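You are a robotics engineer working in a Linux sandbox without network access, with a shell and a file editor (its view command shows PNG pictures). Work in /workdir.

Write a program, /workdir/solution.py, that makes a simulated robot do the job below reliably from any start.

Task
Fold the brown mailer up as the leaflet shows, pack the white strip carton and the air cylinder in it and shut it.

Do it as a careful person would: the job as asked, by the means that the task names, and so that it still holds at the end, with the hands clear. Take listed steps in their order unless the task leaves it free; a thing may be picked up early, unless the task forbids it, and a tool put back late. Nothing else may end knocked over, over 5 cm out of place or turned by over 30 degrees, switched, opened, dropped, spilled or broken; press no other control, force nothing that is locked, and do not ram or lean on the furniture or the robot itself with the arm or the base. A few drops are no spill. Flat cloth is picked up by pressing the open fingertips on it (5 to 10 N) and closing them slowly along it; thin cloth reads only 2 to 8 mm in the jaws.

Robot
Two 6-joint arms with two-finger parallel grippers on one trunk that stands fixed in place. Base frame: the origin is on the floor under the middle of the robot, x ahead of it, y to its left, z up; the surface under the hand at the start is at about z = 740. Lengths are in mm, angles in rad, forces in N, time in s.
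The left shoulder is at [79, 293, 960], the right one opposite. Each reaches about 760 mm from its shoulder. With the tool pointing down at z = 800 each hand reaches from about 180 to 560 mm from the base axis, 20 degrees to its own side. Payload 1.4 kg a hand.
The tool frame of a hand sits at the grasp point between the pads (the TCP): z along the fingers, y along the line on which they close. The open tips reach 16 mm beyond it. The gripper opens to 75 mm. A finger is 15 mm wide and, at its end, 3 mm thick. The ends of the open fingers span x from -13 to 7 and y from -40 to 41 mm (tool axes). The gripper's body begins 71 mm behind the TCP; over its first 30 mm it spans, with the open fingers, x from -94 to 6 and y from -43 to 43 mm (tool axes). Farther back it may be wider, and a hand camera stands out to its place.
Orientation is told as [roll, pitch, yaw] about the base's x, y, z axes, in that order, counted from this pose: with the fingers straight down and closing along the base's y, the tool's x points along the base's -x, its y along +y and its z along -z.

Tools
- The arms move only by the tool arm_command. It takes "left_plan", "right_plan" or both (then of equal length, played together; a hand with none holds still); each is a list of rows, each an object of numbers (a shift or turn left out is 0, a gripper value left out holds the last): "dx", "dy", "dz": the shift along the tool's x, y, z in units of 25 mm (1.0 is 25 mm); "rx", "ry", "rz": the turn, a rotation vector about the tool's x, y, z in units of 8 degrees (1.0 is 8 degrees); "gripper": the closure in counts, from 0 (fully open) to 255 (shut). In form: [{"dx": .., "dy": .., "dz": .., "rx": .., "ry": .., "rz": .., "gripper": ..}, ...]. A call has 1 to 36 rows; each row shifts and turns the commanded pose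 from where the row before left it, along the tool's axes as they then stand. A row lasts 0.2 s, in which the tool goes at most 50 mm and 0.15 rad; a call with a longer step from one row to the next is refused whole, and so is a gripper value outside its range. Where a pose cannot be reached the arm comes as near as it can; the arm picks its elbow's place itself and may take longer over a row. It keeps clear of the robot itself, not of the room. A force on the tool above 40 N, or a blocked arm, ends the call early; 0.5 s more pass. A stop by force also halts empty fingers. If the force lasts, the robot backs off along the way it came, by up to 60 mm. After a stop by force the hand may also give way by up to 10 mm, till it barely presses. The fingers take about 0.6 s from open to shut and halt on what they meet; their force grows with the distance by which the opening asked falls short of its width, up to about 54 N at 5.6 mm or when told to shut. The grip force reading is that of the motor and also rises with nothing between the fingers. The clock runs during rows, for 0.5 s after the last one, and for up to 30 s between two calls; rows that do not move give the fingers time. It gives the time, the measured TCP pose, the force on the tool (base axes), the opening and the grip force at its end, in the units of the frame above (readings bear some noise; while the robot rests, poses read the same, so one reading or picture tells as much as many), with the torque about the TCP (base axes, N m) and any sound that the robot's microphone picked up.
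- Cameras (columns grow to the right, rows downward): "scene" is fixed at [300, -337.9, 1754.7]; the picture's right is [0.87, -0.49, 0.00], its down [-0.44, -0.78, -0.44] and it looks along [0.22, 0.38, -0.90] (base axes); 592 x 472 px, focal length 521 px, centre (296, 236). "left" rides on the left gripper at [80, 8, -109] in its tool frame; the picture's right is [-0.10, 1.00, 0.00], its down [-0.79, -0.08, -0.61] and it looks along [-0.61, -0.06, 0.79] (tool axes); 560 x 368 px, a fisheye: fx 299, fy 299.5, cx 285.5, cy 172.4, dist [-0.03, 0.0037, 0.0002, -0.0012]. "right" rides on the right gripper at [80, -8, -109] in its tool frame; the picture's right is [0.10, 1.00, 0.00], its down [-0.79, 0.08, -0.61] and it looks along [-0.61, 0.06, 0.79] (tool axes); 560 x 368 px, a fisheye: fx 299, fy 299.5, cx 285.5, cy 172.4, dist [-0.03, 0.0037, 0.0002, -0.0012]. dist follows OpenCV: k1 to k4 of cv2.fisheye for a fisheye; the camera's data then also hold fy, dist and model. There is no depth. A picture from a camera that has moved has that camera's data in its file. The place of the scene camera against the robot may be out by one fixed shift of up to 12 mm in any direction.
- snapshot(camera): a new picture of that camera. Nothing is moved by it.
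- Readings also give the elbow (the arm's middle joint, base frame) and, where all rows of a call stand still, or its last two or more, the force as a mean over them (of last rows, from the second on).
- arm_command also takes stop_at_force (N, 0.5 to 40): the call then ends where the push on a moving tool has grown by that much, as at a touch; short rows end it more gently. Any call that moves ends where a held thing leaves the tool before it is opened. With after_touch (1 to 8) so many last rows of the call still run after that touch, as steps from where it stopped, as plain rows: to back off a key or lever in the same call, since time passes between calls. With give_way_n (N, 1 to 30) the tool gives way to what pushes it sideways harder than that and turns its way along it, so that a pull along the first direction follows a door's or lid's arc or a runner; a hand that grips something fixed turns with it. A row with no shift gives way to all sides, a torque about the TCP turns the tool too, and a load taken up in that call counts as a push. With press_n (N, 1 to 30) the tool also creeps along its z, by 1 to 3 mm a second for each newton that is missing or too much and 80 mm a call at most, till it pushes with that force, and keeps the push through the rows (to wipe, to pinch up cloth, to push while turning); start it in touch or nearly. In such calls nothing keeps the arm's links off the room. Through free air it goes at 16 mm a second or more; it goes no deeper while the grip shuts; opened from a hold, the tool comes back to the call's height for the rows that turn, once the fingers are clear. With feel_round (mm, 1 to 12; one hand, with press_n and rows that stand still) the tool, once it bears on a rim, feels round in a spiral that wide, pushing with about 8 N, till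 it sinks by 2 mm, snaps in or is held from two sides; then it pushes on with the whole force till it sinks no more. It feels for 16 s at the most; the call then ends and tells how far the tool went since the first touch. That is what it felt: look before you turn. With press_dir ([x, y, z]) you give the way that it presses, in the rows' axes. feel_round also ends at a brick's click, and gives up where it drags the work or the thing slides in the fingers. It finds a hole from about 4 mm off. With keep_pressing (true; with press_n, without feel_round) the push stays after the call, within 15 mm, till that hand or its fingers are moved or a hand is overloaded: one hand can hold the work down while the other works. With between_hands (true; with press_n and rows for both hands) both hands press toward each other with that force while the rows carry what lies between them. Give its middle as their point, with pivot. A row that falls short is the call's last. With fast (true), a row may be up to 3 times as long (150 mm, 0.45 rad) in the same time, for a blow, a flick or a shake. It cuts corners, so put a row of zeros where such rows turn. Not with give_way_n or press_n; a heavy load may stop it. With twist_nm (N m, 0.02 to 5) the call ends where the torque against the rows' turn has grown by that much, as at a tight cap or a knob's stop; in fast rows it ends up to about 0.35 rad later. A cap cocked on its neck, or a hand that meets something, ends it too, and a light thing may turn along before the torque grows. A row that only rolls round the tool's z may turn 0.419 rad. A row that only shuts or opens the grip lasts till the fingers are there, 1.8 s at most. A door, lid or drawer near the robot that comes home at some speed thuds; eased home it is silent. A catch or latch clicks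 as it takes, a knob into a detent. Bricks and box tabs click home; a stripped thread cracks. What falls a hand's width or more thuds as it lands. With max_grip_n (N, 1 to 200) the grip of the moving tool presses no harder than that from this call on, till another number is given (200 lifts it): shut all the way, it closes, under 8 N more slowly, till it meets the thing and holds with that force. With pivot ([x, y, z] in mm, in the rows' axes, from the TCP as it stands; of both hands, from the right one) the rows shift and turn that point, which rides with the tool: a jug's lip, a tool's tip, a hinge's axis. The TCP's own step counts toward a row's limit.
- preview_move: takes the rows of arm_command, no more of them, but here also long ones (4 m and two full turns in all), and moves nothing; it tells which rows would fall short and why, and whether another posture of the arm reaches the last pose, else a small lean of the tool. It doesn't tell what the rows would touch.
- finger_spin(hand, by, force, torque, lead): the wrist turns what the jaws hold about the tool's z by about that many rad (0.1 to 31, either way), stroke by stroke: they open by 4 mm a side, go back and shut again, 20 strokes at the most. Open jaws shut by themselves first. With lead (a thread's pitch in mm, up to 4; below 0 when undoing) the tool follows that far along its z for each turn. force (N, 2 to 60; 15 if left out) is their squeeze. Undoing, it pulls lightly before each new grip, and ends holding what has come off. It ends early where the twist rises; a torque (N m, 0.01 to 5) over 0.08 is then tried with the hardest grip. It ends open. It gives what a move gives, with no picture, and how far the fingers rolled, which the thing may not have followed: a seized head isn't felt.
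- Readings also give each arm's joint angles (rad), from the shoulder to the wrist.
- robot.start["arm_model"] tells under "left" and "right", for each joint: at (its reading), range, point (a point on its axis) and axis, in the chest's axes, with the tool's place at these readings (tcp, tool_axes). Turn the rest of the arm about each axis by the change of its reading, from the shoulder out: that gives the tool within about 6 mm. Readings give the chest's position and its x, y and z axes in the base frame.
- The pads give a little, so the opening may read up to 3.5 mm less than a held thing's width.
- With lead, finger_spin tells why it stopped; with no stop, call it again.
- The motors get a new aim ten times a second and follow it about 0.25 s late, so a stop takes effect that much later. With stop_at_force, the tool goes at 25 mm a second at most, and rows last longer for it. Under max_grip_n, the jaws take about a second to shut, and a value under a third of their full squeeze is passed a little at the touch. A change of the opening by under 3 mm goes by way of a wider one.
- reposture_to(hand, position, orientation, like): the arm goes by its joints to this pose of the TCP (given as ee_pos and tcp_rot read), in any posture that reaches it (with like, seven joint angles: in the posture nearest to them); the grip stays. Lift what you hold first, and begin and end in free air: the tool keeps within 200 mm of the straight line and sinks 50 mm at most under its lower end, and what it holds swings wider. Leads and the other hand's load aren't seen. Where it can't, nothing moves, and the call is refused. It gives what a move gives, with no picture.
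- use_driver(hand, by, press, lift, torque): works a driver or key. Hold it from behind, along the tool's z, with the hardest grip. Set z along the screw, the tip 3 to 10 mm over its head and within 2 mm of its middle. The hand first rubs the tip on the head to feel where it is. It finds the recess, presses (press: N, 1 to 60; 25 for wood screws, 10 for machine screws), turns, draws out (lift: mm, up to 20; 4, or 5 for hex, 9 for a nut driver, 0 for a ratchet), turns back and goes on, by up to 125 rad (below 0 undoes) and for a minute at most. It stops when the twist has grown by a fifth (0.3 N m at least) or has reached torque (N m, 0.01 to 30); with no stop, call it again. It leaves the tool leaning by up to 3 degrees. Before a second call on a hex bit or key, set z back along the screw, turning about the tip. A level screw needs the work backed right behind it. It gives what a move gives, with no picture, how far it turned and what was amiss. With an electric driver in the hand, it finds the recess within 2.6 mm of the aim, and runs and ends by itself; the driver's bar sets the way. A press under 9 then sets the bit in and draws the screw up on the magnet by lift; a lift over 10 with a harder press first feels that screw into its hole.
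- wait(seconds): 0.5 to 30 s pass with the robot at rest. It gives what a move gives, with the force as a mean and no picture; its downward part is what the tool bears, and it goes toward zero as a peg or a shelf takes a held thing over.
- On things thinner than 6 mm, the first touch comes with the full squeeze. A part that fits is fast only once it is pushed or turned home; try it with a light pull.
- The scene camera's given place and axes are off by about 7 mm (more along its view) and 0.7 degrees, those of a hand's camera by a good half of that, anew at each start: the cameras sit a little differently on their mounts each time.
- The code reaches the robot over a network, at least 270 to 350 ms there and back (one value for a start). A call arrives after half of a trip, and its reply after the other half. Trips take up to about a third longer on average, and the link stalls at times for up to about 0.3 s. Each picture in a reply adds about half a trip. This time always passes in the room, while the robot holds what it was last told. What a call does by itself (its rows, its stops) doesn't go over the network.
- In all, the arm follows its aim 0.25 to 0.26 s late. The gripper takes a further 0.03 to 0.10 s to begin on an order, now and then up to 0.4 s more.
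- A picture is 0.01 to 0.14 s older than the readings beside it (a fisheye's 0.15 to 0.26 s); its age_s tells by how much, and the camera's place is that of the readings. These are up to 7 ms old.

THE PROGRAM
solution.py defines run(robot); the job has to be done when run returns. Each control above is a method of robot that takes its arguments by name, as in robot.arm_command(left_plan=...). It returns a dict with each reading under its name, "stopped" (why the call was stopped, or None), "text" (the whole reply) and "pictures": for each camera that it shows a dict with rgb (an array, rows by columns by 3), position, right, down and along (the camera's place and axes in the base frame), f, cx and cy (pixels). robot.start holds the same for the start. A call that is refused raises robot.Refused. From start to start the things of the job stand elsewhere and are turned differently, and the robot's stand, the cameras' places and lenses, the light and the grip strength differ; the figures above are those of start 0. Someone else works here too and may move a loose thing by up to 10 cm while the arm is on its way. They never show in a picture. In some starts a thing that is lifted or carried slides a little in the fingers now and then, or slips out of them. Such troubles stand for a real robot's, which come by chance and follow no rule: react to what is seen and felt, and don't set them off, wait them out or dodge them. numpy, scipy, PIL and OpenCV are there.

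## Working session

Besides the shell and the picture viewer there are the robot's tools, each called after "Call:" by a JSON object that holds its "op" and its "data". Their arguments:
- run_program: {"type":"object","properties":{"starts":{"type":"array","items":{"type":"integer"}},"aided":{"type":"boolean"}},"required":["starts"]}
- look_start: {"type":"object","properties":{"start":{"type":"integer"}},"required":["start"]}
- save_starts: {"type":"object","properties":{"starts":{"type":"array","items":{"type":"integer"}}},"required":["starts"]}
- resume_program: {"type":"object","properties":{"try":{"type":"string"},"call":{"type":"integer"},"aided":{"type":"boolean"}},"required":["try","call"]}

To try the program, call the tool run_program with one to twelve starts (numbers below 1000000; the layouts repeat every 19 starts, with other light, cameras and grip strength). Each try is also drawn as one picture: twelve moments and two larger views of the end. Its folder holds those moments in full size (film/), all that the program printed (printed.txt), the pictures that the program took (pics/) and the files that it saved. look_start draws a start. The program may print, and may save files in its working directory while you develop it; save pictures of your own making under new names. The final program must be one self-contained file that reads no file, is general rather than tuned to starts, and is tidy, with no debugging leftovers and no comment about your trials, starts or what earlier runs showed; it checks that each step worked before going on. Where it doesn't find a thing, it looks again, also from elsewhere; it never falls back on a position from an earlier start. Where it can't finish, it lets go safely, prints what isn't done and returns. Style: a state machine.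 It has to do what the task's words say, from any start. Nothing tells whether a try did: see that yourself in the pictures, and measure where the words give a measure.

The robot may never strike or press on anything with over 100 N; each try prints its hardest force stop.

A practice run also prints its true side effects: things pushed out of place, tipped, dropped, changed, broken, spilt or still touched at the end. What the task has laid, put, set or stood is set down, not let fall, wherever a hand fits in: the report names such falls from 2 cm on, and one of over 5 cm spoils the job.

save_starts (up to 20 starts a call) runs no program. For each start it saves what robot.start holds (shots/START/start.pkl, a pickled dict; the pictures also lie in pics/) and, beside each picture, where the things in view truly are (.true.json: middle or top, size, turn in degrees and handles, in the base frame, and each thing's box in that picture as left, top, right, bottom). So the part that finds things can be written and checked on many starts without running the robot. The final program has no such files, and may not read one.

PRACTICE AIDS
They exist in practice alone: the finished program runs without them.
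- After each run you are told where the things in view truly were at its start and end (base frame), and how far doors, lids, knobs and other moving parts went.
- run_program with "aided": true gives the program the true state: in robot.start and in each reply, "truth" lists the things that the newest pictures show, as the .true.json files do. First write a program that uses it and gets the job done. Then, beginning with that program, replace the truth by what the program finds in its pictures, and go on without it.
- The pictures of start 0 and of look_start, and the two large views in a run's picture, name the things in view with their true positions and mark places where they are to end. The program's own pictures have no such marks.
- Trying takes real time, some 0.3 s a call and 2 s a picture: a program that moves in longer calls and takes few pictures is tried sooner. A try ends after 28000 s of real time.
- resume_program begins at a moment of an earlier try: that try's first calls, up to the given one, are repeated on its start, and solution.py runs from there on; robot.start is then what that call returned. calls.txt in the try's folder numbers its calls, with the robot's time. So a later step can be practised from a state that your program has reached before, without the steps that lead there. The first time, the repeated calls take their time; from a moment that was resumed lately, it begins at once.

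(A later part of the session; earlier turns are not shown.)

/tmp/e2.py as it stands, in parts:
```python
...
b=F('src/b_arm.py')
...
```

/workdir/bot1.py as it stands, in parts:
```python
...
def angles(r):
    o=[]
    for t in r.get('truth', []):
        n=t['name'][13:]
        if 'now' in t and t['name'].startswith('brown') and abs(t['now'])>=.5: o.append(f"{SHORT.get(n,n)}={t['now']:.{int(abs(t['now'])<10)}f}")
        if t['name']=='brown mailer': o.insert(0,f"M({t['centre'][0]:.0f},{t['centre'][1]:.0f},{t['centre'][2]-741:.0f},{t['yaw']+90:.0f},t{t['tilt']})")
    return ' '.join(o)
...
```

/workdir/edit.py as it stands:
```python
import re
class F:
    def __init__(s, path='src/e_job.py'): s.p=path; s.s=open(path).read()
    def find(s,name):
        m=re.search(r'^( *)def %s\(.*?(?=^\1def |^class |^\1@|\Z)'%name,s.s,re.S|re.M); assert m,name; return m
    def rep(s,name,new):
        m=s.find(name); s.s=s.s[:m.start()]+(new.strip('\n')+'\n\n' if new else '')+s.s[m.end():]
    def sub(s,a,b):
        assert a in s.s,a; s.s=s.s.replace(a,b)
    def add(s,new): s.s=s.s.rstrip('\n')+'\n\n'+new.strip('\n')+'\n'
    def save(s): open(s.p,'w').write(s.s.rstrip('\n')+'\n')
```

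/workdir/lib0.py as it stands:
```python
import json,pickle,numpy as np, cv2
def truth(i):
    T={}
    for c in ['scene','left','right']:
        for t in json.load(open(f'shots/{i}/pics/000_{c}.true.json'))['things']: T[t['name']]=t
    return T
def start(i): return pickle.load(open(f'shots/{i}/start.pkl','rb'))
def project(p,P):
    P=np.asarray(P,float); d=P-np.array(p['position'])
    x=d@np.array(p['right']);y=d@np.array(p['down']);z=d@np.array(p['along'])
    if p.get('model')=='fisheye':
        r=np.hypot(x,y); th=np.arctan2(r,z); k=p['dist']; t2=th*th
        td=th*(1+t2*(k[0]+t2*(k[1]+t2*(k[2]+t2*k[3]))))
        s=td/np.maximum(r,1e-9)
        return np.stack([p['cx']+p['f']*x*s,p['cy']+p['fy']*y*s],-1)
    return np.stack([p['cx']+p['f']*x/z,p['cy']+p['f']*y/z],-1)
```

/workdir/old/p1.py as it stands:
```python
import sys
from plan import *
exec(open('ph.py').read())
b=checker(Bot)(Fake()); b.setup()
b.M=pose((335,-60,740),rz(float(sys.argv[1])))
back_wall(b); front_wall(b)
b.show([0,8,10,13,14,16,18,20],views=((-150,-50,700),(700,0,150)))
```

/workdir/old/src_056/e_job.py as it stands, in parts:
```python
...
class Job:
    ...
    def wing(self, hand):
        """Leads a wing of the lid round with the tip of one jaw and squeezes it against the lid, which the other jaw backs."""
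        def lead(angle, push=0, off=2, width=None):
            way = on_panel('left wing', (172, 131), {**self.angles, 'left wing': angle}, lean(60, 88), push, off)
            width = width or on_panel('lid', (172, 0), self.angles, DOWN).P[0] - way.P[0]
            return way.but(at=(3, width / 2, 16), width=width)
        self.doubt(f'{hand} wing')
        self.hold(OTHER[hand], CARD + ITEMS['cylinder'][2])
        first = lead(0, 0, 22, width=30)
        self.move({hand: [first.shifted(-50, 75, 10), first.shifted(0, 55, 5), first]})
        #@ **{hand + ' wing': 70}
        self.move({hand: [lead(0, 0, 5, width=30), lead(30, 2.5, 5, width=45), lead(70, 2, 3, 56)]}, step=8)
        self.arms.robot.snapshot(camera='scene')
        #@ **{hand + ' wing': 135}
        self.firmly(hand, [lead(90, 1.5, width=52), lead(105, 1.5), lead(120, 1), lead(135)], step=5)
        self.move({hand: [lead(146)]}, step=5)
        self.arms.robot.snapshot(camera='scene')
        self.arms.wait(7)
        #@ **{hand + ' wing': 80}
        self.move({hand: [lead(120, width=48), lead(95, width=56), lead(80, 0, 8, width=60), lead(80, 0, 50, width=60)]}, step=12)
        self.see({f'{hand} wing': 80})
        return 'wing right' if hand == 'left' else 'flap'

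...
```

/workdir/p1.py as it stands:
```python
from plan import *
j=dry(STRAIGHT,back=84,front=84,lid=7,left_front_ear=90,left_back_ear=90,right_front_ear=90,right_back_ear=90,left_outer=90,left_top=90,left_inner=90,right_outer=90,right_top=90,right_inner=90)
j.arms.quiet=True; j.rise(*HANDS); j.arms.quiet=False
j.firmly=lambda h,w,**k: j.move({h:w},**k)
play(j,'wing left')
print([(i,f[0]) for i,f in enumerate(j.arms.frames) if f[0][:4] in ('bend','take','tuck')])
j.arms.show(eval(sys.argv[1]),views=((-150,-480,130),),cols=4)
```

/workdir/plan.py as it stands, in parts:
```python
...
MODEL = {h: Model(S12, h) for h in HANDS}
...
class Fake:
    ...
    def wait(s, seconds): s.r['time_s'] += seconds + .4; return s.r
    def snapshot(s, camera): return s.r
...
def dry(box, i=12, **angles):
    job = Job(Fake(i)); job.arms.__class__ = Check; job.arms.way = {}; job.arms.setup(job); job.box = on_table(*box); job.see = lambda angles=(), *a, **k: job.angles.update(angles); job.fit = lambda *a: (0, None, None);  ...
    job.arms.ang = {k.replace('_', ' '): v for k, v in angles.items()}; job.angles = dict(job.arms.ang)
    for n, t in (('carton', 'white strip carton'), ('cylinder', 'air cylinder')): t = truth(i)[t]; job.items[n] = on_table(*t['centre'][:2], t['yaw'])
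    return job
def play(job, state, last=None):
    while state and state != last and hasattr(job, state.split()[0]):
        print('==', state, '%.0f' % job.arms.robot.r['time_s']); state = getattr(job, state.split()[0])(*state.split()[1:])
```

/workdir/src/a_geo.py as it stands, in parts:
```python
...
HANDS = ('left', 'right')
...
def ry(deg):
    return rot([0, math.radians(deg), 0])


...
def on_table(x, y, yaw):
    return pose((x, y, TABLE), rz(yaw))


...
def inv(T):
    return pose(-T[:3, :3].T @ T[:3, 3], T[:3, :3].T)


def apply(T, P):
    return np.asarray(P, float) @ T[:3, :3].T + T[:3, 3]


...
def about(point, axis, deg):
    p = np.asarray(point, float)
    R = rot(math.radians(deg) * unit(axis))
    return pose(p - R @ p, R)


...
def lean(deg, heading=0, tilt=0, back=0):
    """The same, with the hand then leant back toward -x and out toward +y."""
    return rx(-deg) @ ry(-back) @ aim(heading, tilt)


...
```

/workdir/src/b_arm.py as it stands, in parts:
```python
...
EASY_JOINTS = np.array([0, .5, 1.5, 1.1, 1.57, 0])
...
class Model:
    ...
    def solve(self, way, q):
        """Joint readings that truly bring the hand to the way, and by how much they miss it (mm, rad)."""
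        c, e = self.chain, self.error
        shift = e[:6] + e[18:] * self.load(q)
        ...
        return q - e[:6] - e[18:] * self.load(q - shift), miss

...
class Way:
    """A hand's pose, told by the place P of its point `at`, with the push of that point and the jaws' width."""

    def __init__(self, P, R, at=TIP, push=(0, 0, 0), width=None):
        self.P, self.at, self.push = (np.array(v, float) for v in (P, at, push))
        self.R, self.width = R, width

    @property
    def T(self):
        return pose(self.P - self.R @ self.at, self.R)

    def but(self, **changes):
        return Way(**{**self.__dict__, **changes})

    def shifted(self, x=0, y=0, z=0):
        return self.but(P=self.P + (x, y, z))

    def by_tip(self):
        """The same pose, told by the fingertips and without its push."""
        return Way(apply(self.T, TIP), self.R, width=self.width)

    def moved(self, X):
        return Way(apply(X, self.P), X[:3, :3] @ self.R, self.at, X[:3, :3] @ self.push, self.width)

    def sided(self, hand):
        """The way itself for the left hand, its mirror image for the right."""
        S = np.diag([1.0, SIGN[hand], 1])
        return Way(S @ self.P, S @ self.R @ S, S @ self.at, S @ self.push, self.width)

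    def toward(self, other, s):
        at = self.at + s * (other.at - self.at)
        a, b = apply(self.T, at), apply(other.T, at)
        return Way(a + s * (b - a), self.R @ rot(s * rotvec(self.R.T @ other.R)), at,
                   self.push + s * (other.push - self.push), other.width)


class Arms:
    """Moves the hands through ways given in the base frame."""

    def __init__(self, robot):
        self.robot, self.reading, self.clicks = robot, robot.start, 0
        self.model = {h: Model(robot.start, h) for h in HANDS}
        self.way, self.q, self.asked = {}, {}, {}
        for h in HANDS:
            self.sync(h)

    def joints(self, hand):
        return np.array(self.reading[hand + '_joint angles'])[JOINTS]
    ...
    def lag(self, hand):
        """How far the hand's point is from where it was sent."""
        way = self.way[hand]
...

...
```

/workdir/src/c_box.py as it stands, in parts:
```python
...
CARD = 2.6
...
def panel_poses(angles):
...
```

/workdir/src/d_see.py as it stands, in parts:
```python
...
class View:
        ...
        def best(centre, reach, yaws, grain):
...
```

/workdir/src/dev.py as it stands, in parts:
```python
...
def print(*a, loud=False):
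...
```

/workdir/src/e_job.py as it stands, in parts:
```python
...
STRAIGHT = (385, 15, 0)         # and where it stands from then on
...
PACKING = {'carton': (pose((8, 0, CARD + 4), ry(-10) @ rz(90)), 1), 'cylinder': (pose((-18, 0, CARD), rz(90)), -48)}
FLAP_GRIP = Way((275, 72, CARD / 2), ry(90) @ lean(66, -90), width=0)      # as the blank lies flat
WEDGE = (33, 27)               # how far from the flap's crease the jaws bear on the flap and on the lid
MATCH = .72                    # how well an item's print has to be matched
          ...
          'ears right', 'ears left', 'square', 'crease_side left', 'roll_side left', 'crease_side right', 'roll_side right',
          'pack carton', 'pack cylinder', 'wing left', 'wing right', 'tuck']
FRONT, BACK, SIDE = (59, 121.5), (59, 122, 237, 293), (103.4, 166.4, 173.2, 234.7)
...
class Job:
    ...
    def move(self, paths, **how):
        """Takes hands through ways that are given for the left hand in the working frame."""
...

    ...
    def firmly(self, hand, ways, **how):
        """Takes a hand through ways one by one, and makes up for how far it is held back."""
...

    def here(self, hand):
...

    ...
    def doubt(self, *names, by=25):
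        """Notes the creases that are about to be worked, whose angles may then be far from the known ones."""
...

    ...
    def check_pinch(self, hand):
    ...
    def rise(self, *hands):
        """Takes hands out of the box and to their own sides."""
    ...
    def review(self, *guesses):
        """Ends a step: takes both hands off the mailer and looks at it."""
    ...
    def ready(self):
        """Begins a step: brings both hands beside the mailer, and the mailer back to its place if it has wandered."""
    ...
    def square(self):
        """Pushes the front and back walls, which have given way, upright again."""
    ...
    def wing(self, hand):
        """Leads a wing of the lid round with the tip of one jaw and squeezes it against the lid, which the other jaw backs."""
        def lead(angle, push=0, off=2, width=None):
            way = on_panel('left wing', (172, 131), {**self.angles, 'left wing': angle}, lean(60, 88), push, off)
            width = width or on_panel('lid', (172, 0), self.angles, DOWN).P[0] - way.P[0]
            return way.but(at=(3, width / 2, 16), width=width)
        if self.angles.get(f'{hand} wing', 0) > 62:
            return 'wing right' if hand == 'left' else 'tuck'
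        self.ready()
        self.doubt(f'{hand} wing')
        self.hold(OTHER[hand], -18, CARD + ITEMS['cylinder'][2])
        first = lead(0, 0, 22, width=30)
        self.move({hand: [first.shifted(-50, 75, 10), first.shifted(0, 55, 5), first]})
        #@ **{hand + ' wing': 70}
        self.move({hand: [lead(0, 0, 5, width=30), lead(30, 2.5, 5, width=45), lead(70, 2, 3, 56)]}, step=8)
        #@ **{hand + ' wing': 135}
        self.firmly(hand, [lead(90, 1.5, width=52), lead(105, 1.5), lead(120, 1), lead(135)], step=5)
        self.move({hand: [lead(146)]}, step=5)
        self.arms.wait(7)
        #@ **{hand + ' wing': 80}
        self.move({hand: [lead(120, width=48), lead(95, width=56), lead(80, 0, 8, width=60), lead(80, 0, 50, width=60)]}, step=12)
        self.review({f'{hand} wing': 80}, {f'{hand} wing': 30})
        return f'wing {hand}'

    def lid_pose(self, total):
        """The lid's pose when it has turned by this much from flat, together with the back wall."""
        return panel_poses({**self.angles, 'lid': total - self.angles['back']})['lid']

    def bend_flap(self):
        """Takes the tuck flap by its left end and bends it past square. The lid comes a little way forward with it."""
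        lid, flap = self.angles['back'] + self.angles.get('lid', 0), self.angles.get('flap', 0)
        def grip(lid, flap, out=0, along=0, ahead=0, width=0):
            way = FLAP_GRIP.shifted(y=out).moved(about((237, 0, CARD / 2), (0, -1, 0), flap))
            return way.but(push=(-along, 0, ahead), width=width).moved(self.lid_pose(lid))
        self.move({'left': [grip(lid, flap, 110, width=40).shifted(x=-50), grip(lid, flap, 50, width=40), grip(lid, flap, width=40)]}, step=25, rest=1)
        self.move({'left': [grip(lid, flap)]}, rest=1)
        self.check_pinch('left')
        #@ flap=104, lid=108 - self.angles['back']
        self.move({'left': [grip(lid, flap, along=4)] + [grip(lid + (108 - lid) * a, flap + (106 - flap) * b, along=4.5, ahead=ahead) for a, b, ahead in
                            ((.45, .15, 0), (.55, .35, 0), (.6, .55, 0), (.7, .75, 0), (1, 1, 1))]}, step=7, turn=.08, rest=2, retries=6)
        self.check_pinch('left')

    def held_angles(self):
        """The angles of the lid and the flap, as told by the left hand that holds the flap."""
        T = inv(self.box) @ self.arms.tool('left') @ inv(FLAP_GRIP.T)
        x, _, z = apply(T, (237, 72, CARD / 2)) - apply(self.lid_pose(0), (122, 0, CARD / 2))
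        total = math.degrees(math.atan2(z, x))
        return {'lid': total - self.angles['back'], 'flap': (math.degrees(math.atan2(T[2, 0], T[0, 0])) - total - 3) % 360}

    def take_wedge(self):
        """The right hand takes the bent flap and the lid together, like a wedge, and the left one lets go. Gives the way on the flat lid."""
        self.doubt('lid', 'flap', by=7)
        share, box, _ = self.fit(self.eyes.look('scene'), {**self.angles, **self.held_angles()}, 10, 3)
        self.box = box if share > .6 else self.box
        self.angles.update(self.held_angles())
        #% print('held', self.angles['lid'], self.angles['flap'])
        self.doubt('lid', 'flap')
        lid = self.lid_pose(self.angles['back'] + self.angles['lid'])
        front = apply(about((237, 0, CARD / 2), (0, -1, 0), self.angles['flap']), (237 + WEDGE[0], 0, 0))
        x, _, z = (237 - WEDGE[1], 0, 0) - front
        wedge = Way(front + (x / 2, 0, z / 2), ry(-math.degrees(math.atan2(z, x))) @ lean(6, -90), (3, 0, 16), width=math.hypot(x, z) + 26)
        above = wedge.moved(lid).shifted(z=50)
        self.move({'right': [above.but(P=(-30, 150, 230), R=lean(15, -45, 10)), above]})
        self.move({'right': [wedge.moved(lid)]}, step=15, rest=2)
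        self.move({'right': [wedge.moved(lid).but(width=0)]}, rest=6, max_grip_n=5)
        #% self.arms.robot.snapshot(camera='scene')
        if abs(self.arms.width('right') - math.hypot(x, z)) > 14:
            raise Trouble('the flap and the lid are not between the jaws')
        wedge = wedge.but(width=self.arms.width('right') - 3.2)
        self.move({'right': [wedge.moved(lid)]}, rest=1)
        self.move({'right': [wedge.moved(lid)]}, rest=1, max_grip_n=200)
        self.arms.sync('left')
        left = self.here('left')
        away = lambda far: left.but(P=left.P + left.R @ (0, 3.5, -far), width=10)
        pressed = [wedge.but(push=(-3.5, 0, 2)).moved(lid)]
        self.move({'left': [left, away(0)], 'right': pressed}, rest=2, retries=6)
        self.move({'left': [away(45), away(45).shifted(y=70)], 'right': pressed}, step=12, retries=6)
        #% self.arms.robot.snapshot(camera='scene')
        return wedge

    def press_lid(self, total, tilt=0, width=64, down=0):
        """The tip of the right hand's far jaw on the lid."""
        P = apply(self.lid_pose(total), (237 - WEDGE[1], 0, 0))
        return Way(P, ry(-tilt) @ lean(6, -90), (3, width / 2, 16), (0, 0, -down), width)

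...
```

```bash
cd /workdir; cat > p8.py <<'E'
from plan import *
def lidp(total,back=84): return panel_poses({'back':back,'lid':total-back})['lid']
def chk(h,w):
    m=MODEL[h]; q,miss=m.solve(w,EASY_JOINTS); sp=np.minimum(q-m.chain.lo,m.chain.hi-q)
    return q,miss,sp
for bx,by in ((385,15),(410,15),(385,-30)):
  B=on_table(bx,by,0); print('box',bx,by)
  for hd in (-90,90):
    for ln in (55,66,76):
        G=Way((275,72,CARD/2),ry(90)@lean(ln,hd)); o=[]
        for lid,flap in ((91,0),(100,40),(103,80),(108,106),(116,106),(124,106),(136,55)):
            q,miss,sp=chk('left',G.moved(about((237,0,CARD/2),(0,-1,0),flap)).moved(B@lidp(lid)))
            o.append('%s q%d %.2f'%('M%d'%np.degrees(miss[1]) if miss[1]>.02 else '',sp.argmin()+1,sp.min()))
        print(hd,ln,' | '.join(o))
  for ln in (-15,0,15,30):
    o=[]
    for tilt in (-15,-10,-5,0,5):
        w=Way((0,0,152),ry(-tilt)@lean(ln,-90)).sided('right').moved(B); q,miss,sp=chk('right',w); o.append('%d:%s q%d %.2f'%(tilt,'M%d'%np.degrees(miss[1]) if miss[1]>.02 else '',sp.argmin()+1,sp.min()))
    print('right',ln,' | '.join(o))
E
python3 p8.py
```

```text
box 385 15
-90 55  q5 0.62 |  q3 0.45 | M11 q4 0.03 | M33 q6 0.03 | M42 q5 0.03 | M41 q5 0.03 | M30 q3 0.03
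-90 66  q5 0.42 |  q3 0.45 | M8 q4 0.03 | M31 q5 0.03 | M31 q5 0.03 | M30 q5 0.03 | M19 q3 0.03
-90 76  q5 0.24 |  q5 0.35 | M5 q4 0.03 | M21 q6 0.03 | M21 q5 0.03 | M21 q5 0.03 | M13 q6 0.03
90 55  q6 0.32 |  q6 0.36 | M6 q4 0.03 | M22 q4 0.03 | M26 q4 0.03 | M30 q4 0.03 | M17 q4 0.03
90 66  q6 0.31 |  q6 0.37 | M3 q4 0.03 | M15 q4 0.03 | M18 q4 0.03 | M20 q4 0.03 | M11 q4 0.03
90 76  q5 0.22 |  q5 0.27 | M1 q4 0.03 | M8 q4 0.03 | M10 q4 0.03 | M12 q4 0.03 | M6 q4 0.03
right -15 -15:M19 q4 0.03 | -10:M16 q4 0.03 | -5:M12 q4 0.03 | 0:M9 q4 0.03 | 5:M6 q4 0.03
right 0 -15:M9 q4 0.03 | -10:M6 q4 0.03 | -5:M2 q4 0.03 | 0: q4 0.07 | 5: q4 0.21
right 15 -15: q4 0.03 | -10: q4 0.18 | -5: q4 0.32 | 0: q4 0.45 | 5: q4 0.56
right 30 -15: q4 0.41 | -10: q4 0.53 | -5: q4 0.64 | 0: q4 0.76 | 5: q4 0.86
box 410 15
-90 55  q4 0.61 |  q3 0.54 | M9 q4 0.03 | M32 q6 0.03 | M41 q5 0.03 | M41 q5 0.03 | M23 q3 0.03
-90 66  q5 0.41 |  q3 0.55 | M7 q4 0.03 | M30 q6 0.03 | M31 q5 0.03 | M30 q5 0.03 | M17 q6 0.03
-90 76  q5 0.24 |  q5 0.34 | M4 q4 0.03 | M20 q6 0.03 | M21 q5 0.03 | M20 q5 0.03 | M11 q6 0.03
90 55  q6 0.33 |  q6 0.37 | M5 q4 0.03 | M21 q4 0.03 | M25 q4 0.03 | M29 q4 0.03 | M15 q4 0.03
90 66  q6 0.32 |  q6 0.37 | M2 q4 0.03 | M14 q4 0.03 | M17 q4 0.03 | M20 q4 0.03 | M10 q4 0.03
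90 76  q5 0.22 |  q5 0.27 |  q4 0.03 | M7 q4 0.03 | M9 q4 0.03 | M11 q4 0.03 | M5 q4 0.03
right -15 -15:M22 q4 0.03 | -10:M18 q4 0.03 | -5:M15 q4 0.03 | 0:M11 q4 0.03 | 5:M8 q4 0.03
right 0 -15:M12 q4 0.03 | -10:M9 q4 0.03 | -5:M5 q4 0.03 | 0:M1 q4 0.03 | 5: q4 0.12
right 15 -15:M3 q4 0.03 | -10: q4 0.04 | -5: q4 0.23 | 0: q4 0.37 | 5: q4 0.50
right 30 -15: q4 0.30 | -10: q4 0.44 | -5: q4 0.57 | 0: q4 0.70 | 5: q4 0.81
box 385 -30
-90 55  q5 0.66 |  q3 0.51 | M10 q4 0.03 | M32 q6 0.03 | M48 q5 0.03 | M47 q5 0.03 | M24 q3 0.03
-90 66  q5 0.47 |  q3 0.49 | M8 q4 0.03 | M37 q6 0.03 | M36 q6 0.03 | M36 q5 0.03 | M23 q3 0.03
-90 76  q5 0.30 |  q5 0.50 | M5 q4 0.03 | M27 q6 0.03 | M27 q6 0.03 | M26 q6 0.03 | M14 q6 0.03
90 55  q6 0.13 |  q6 0.25 | M6 q4 0.03 | M22 q4 0.03 | M27 q4 0.03 | M30 q4 0.03 | M17 q4 0.03
90 66  q6 0.06 |  q6 0.23 | M3 q4 0.03 | M15 q4 0.03 | M18 q4 0.03 | M21 q4 0.03 | M12 q4 0.03
90 76 M2 q6 0.03 |  q6 0.16 | M1 q4 0.03 | M8 q4 0.03 | M10 q4 0.03 | M12 q4 0.03 | M7 q4 0.03
right -15 -15:M14 q4 0.03 | -10:M11 q4 0.03 | -5:M7 q4 0.03 | 0:M4 q4 0.03 | 5: q4 0.03
right 0 -15:M5 q4 0.03 | -10:M2 q4 0.03 | -5: q4 0.10 | 0: q4 0.22 | 5: q4 0.34
right 15 -15: q4 0.13 | -10: q4 0.26 | -5: q4 0.39 | 0: q4 0.50 | 5: q4 0.62
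right 30 -15: q4 0.41 | -10: q4 0.53 | -5: q4 0.65 | 0: q4 0.76 | 5: q4 0.87
```

```bash
cd /workdir; cat > p8.py <<'E'
from plan import *
def lidp(total,back=84): return panel_poses({'back':back,'lid':total-back})['lid']
def chk(h,w,q0=EASY_JOINTS):
    m=MODEL[h]; q,miss=m.solve(w,q0); sp=np.minimum(q-m.chain.lo,m.chain.hi-q)
    return q,miss,sp
res=[]
for bx,by,yaw in itertools.product((385,420,455),(15,-40,-90),(0,15,30)):
  B=on_table(bx,by,yaw); best=[]
  for hd in (-90,90):
    for ln in (70,80,90,100):
        G=Way((275,72,CARD/2),ry(90)@lean(ln,hd)); o=[]; q=EASY_JOINTS
        for lid,flap in ((91,0),(100,40),(103,80),(108,106),(114,108)):
            q,miss,sp=chk('left',G.moved(about((237,0,CARD/2),(0,-1,0),flap)).moved(B@lidp(lid)),q)
            o.append((round(sp.min()-miss[1],2),'q%d'%(sp.argmin()+1),flap))
        best.append((min(o),hd,ln))
  best.sort(reverse=True); print(bx,by,yaw,*[ '%.2f %s@%d hd%d ln%d |'%(*b[0],b[1],b[2]) for b in best[:3]])
E
python3 p8.py
```

```text
385 15 0 -0.04 q6@0 hd90 ln90 | -0.10 q4@108 hd90 ln80 | -0.22 q5@0 hd90 ln100 |
385 15 15 -0.16 q4@108 hd90 ln80 | -0.23 q6@0 hd90 ln90 | -0.31 q4@108 hd90 ln70 |
385 15 30 -0.37 q6@0 hd90 ln80 | -0.38 q4@108 hd90 ln70 | -0.44 q6@0 hd90 ln90 |
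385 -40 0 -0.10 q4@108 hd90 ln80 | -0.15 q6@0 hd90 ln90 | -0.23 q4@108 hd90 ln70 |
385 -40 15 -0.28 q6@0 hd90 ln80 | -0.31 q4@108 hd90 ln70 | -0.35 q6@0 hd90 ln90 |
385 -40 30 -0.40 q6@108 hd-90 ln100 | -0.41 q6@108 hd-90 ln90 | -0.45 q6@108 hd-90 ln80 |
385 -90 0 -0.17 q6@0 hd90 ln80 | -0.22 q4@108 hd90 ln70 | -0.24 q6@0 hd90 ln90 |
385 -90 15 -0.33 q6@0 hd90 ln70 | -0.39 q6@0 hd90 ln80 | -0.41 q6@108 hd-90 ln100 |
385 -90 30 -0.34 q6@108 hd-90 ln100 | -0.36 q6@108 hd-90 ln90 | -0.39 q6@108 hd-90 ln80 |
420 15 0 -0.04 q6@0 hd90 ln90 | -0.08 q4@108 hd90 ln80 | -0.21 q4@108 hd90 ln70 |
420 15 15 -0.15 q6@0 hd90 ln80 | -0.23 q6@0 hd90 ln90 | -0.27 q4@108 hd90 ln70 |
420 15 30 -0.35 q4@108 hd90 ln70 | -0.37 q6@0 hd90 ln80 | -0.44 q6@0 hd90 ln90 |
420 -40 0 -0.07 q4@108 hd90 ln80 | -0.13 q6@0 hd90 ln90 | -0.20 q4@108 hd90 ln70 |
420 -40 15 -0.27 q6@0 hd90 ln80 | -0.27 q4@108 hd90 ln70 | -0.34 q6@0 hd90 ln90 |
420 -40 30 -0.39 q6@108 hd-90 ln100 | -0.41 q6@108 hd-90 ln90 | -0.44 q6@108 hd-90 ln80 |
420 -90 0 -0.15 q6@0 hd90 ln80 | -0.18 q4@108 hd90 ln70 | -0.22 q6@0 hd90 ln90 |
420 -90 15 -0.31 q6@0 hd90 ln70 | -0.37 q6@0 hd90 ln80 | -0.38 q6@108 hd-90 ln100 |
420 -90 30 -0.34 q6@108 hd-90 ln100 | -0.35 q6@108 hd-90 ln90 | -0.39 q6@108 hd-90 ln80 |
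455 15 0 -0.04 q6@0 hd90 ln90 | -0.06 q4@108 hd90 ln80 | -0.18 q4@108 hd90 ln70 |
455 15 15 -0.15 q6@0 hd90 ln80 | -0.23 q6@0 hd90 ln90 | -0.24 q4@108 hd90 ln70 |
455 15 30 -0.32 q6@0 hd90 ln70 | -0.37 q6@0 hd90 ln80 | -0.44 q6@108 hd-90 ln100 |
455 -40 0 -0.05 q4@108 hd90 ln80 | -0.12 q6@0 hd90 ln90 | -0.17 q4@108 hd90 ln70 |
455 -40 15 -0.23 q4@108 hd90 ln70 | -0.26 q6@0 hd90 ln80 | -0.33 q6@0 hd90 ln90 |
455 -40 30 -0.38 q6@108 hd-90 ln100 | -0.39 q6@108 hd-90 ln90 | -0.43 q6@108 hd-90 ln80 |
455 -90 0 -0.13 q6@0 hd90 ln80 | -0.15 q4@108 hd90 ln70 | -0.21 q6@0 hd90 ln90 |
455 -90 15 -0.29 q6@0 hd90 ln70 | -0.33 q6@108 hd-90 ln100 | -0.35 q6@0 hd90 ln80 |
455 -90 30 -0.32 q6@108 hd-90 ln100 | -0.34 q6@108 hd-90 ln90 | -0.37 q6@108 hd-90 ln80 |
```

```bash
cd /workdir; cat > /tmp/e3.py <<'E'
import sys; sys.path.insert(0,'/workdir')
from edit import F
f=F()
f.sub("Way((275, 72, CARD / 2), ry(90) @ lean(66, -90), width=0)","Way((277, 73, CARD / 2), ry(90) @ lean(81, 90), width=0)")
f.sub("(108 - lid) * a","(103 - lid) * a"); f.sub("lid=108 - self","lid=103 - self")
f.sub("lean(6, -90), (3, 0, 16)","lean(35, -90), (6, 0, 16)"); f.sub("lean(6, -90), (3, width / 2, 16)","lean(35, -90), (6, width / 2, 16)")
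f.sub("left.R @ (0, 3.5, -far)","left.R @ (0, -3.5, -far)")
f.sub("[away(45), away(45).shifted(y=70)], 'right': pressed}, step=12, retries=6)","[away(45), away(80)], 'right': pressed}, step=12, retries=6)\n        self.move({'left': [Way((0, 230, 170), lean(50, 0, 20))], 'right': pressed}, retries=6)")
f.sub("R=lean(15, -45, 10))","R=lean(25, -45, 10))")
f.save()
E
python3 /tmp/e3.py; python3 p1.py '[18,19,22,26,28,30,31,33]'
```

```text
== wing left 4
 2   8.3 hold:4       cam-cam=195(right)
 3  13.0 wing:12      cam-cam=195(right)
 4  15.7 wing:14      cam-cam=195(right)
 5  18.8 <lambda>:0   l-box=3(finger-/lid) cam-cam=195(right)
 6  20.1 wing:17      l-box=2(finger-/lid) cam-cam=195(right)
 7  30.4 wing:20      cam-cam=195(right)
== wing left 36
== wing right 36
10  40.5 hold:4       cam-cam=194(left)
11  45.2 wing:12      cam-cam=194(left)
12  47.9 wing:14      cam-cam=194(left)
13  51.0 <lambda>:0   r-box=3(finger+/lid) cam-cam=194(left) r-q6=0.18
14  52.3 wing:17      r-box=2(finger+/lid) cam-cam=194(left) r-q6=0.16
15  62.6 wing:20      cam-cam=194(left) r-q6=0.16
== wing right 68
== tuck 68
17  73.6 bend_flap:6  MISS left (0, 3) l-q4=0.03 l-jump=0.46
18  74.9 bend_flap:7  l-q6=0.10
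19  81.8 bend_flap:10 l-box=3(finger+/left wing) MISS left (0, 4) l-q4=0.03
20  85.3 take_wedg:13 l-box=3(finger+/left wing) r-q4=0.03 r-jump=0.36
21  87.4 take_wedg:14 l-box=3(finger+/left wing) r-q4=0.03
22  89.7 take_wedg:15 l-box=3(finger+/left wing)
23  91.0 take_wedg:20 l-box=3(finger+/left wing)
24  92.3 take_wedg:21 l-box=3(finger+/left wing)
25  94.2 take_wedg:26 l-box=3(finger+/left wing) MISS left (0, 4) l-q4=0.03
26  96.5 take_wedg:27 MISS left (1, 7) l-q5=0.03
27  98.8 take_wedg:28 MISS left (0, 2) l-q5=0.03 l-jump=2.12
== tuck 133
[(17, 'bend_flap:6'), (18, 'bend_flap:7'), (19, 'bend_flap:10'), (20, 'take_wedg:13'), (21, 'take_wedg:14'), (22, 'take_wedg:15'), (23, 'take_wedg:20'), (24, 'take_wedg:21'), (25, 'take_wedg:26'), (26, 'take_wedg:27'), (27, 'take_wedg:28'), (28, 'tuck:10'), (29, 'tuck:13'), (30, 'tuck:15'), (31, 'tuck:18'), (32, 'tuck:21'), (33, 'tuck:24')]
```

View /workdir/pics/m.png

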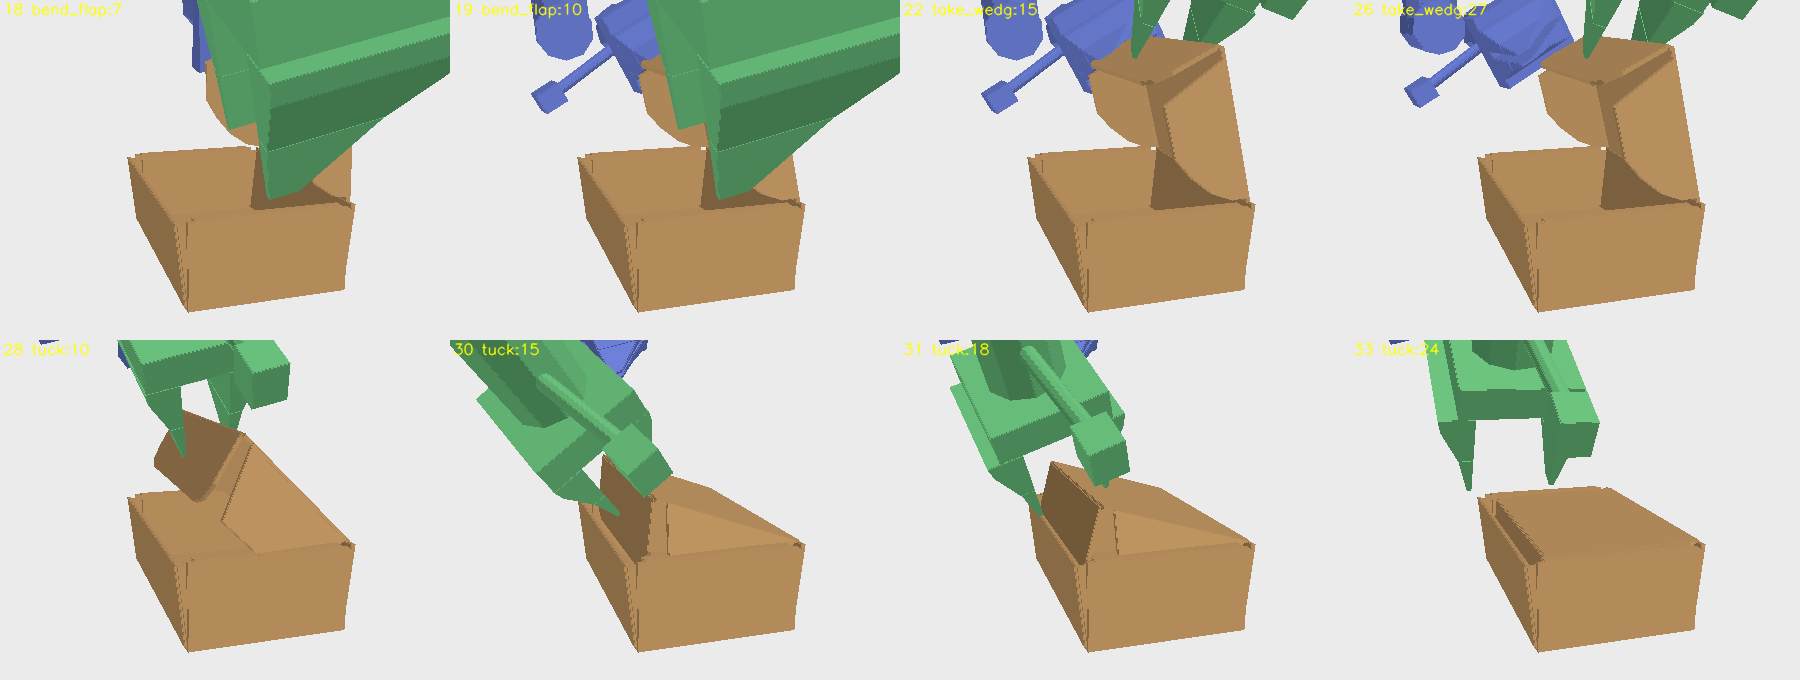

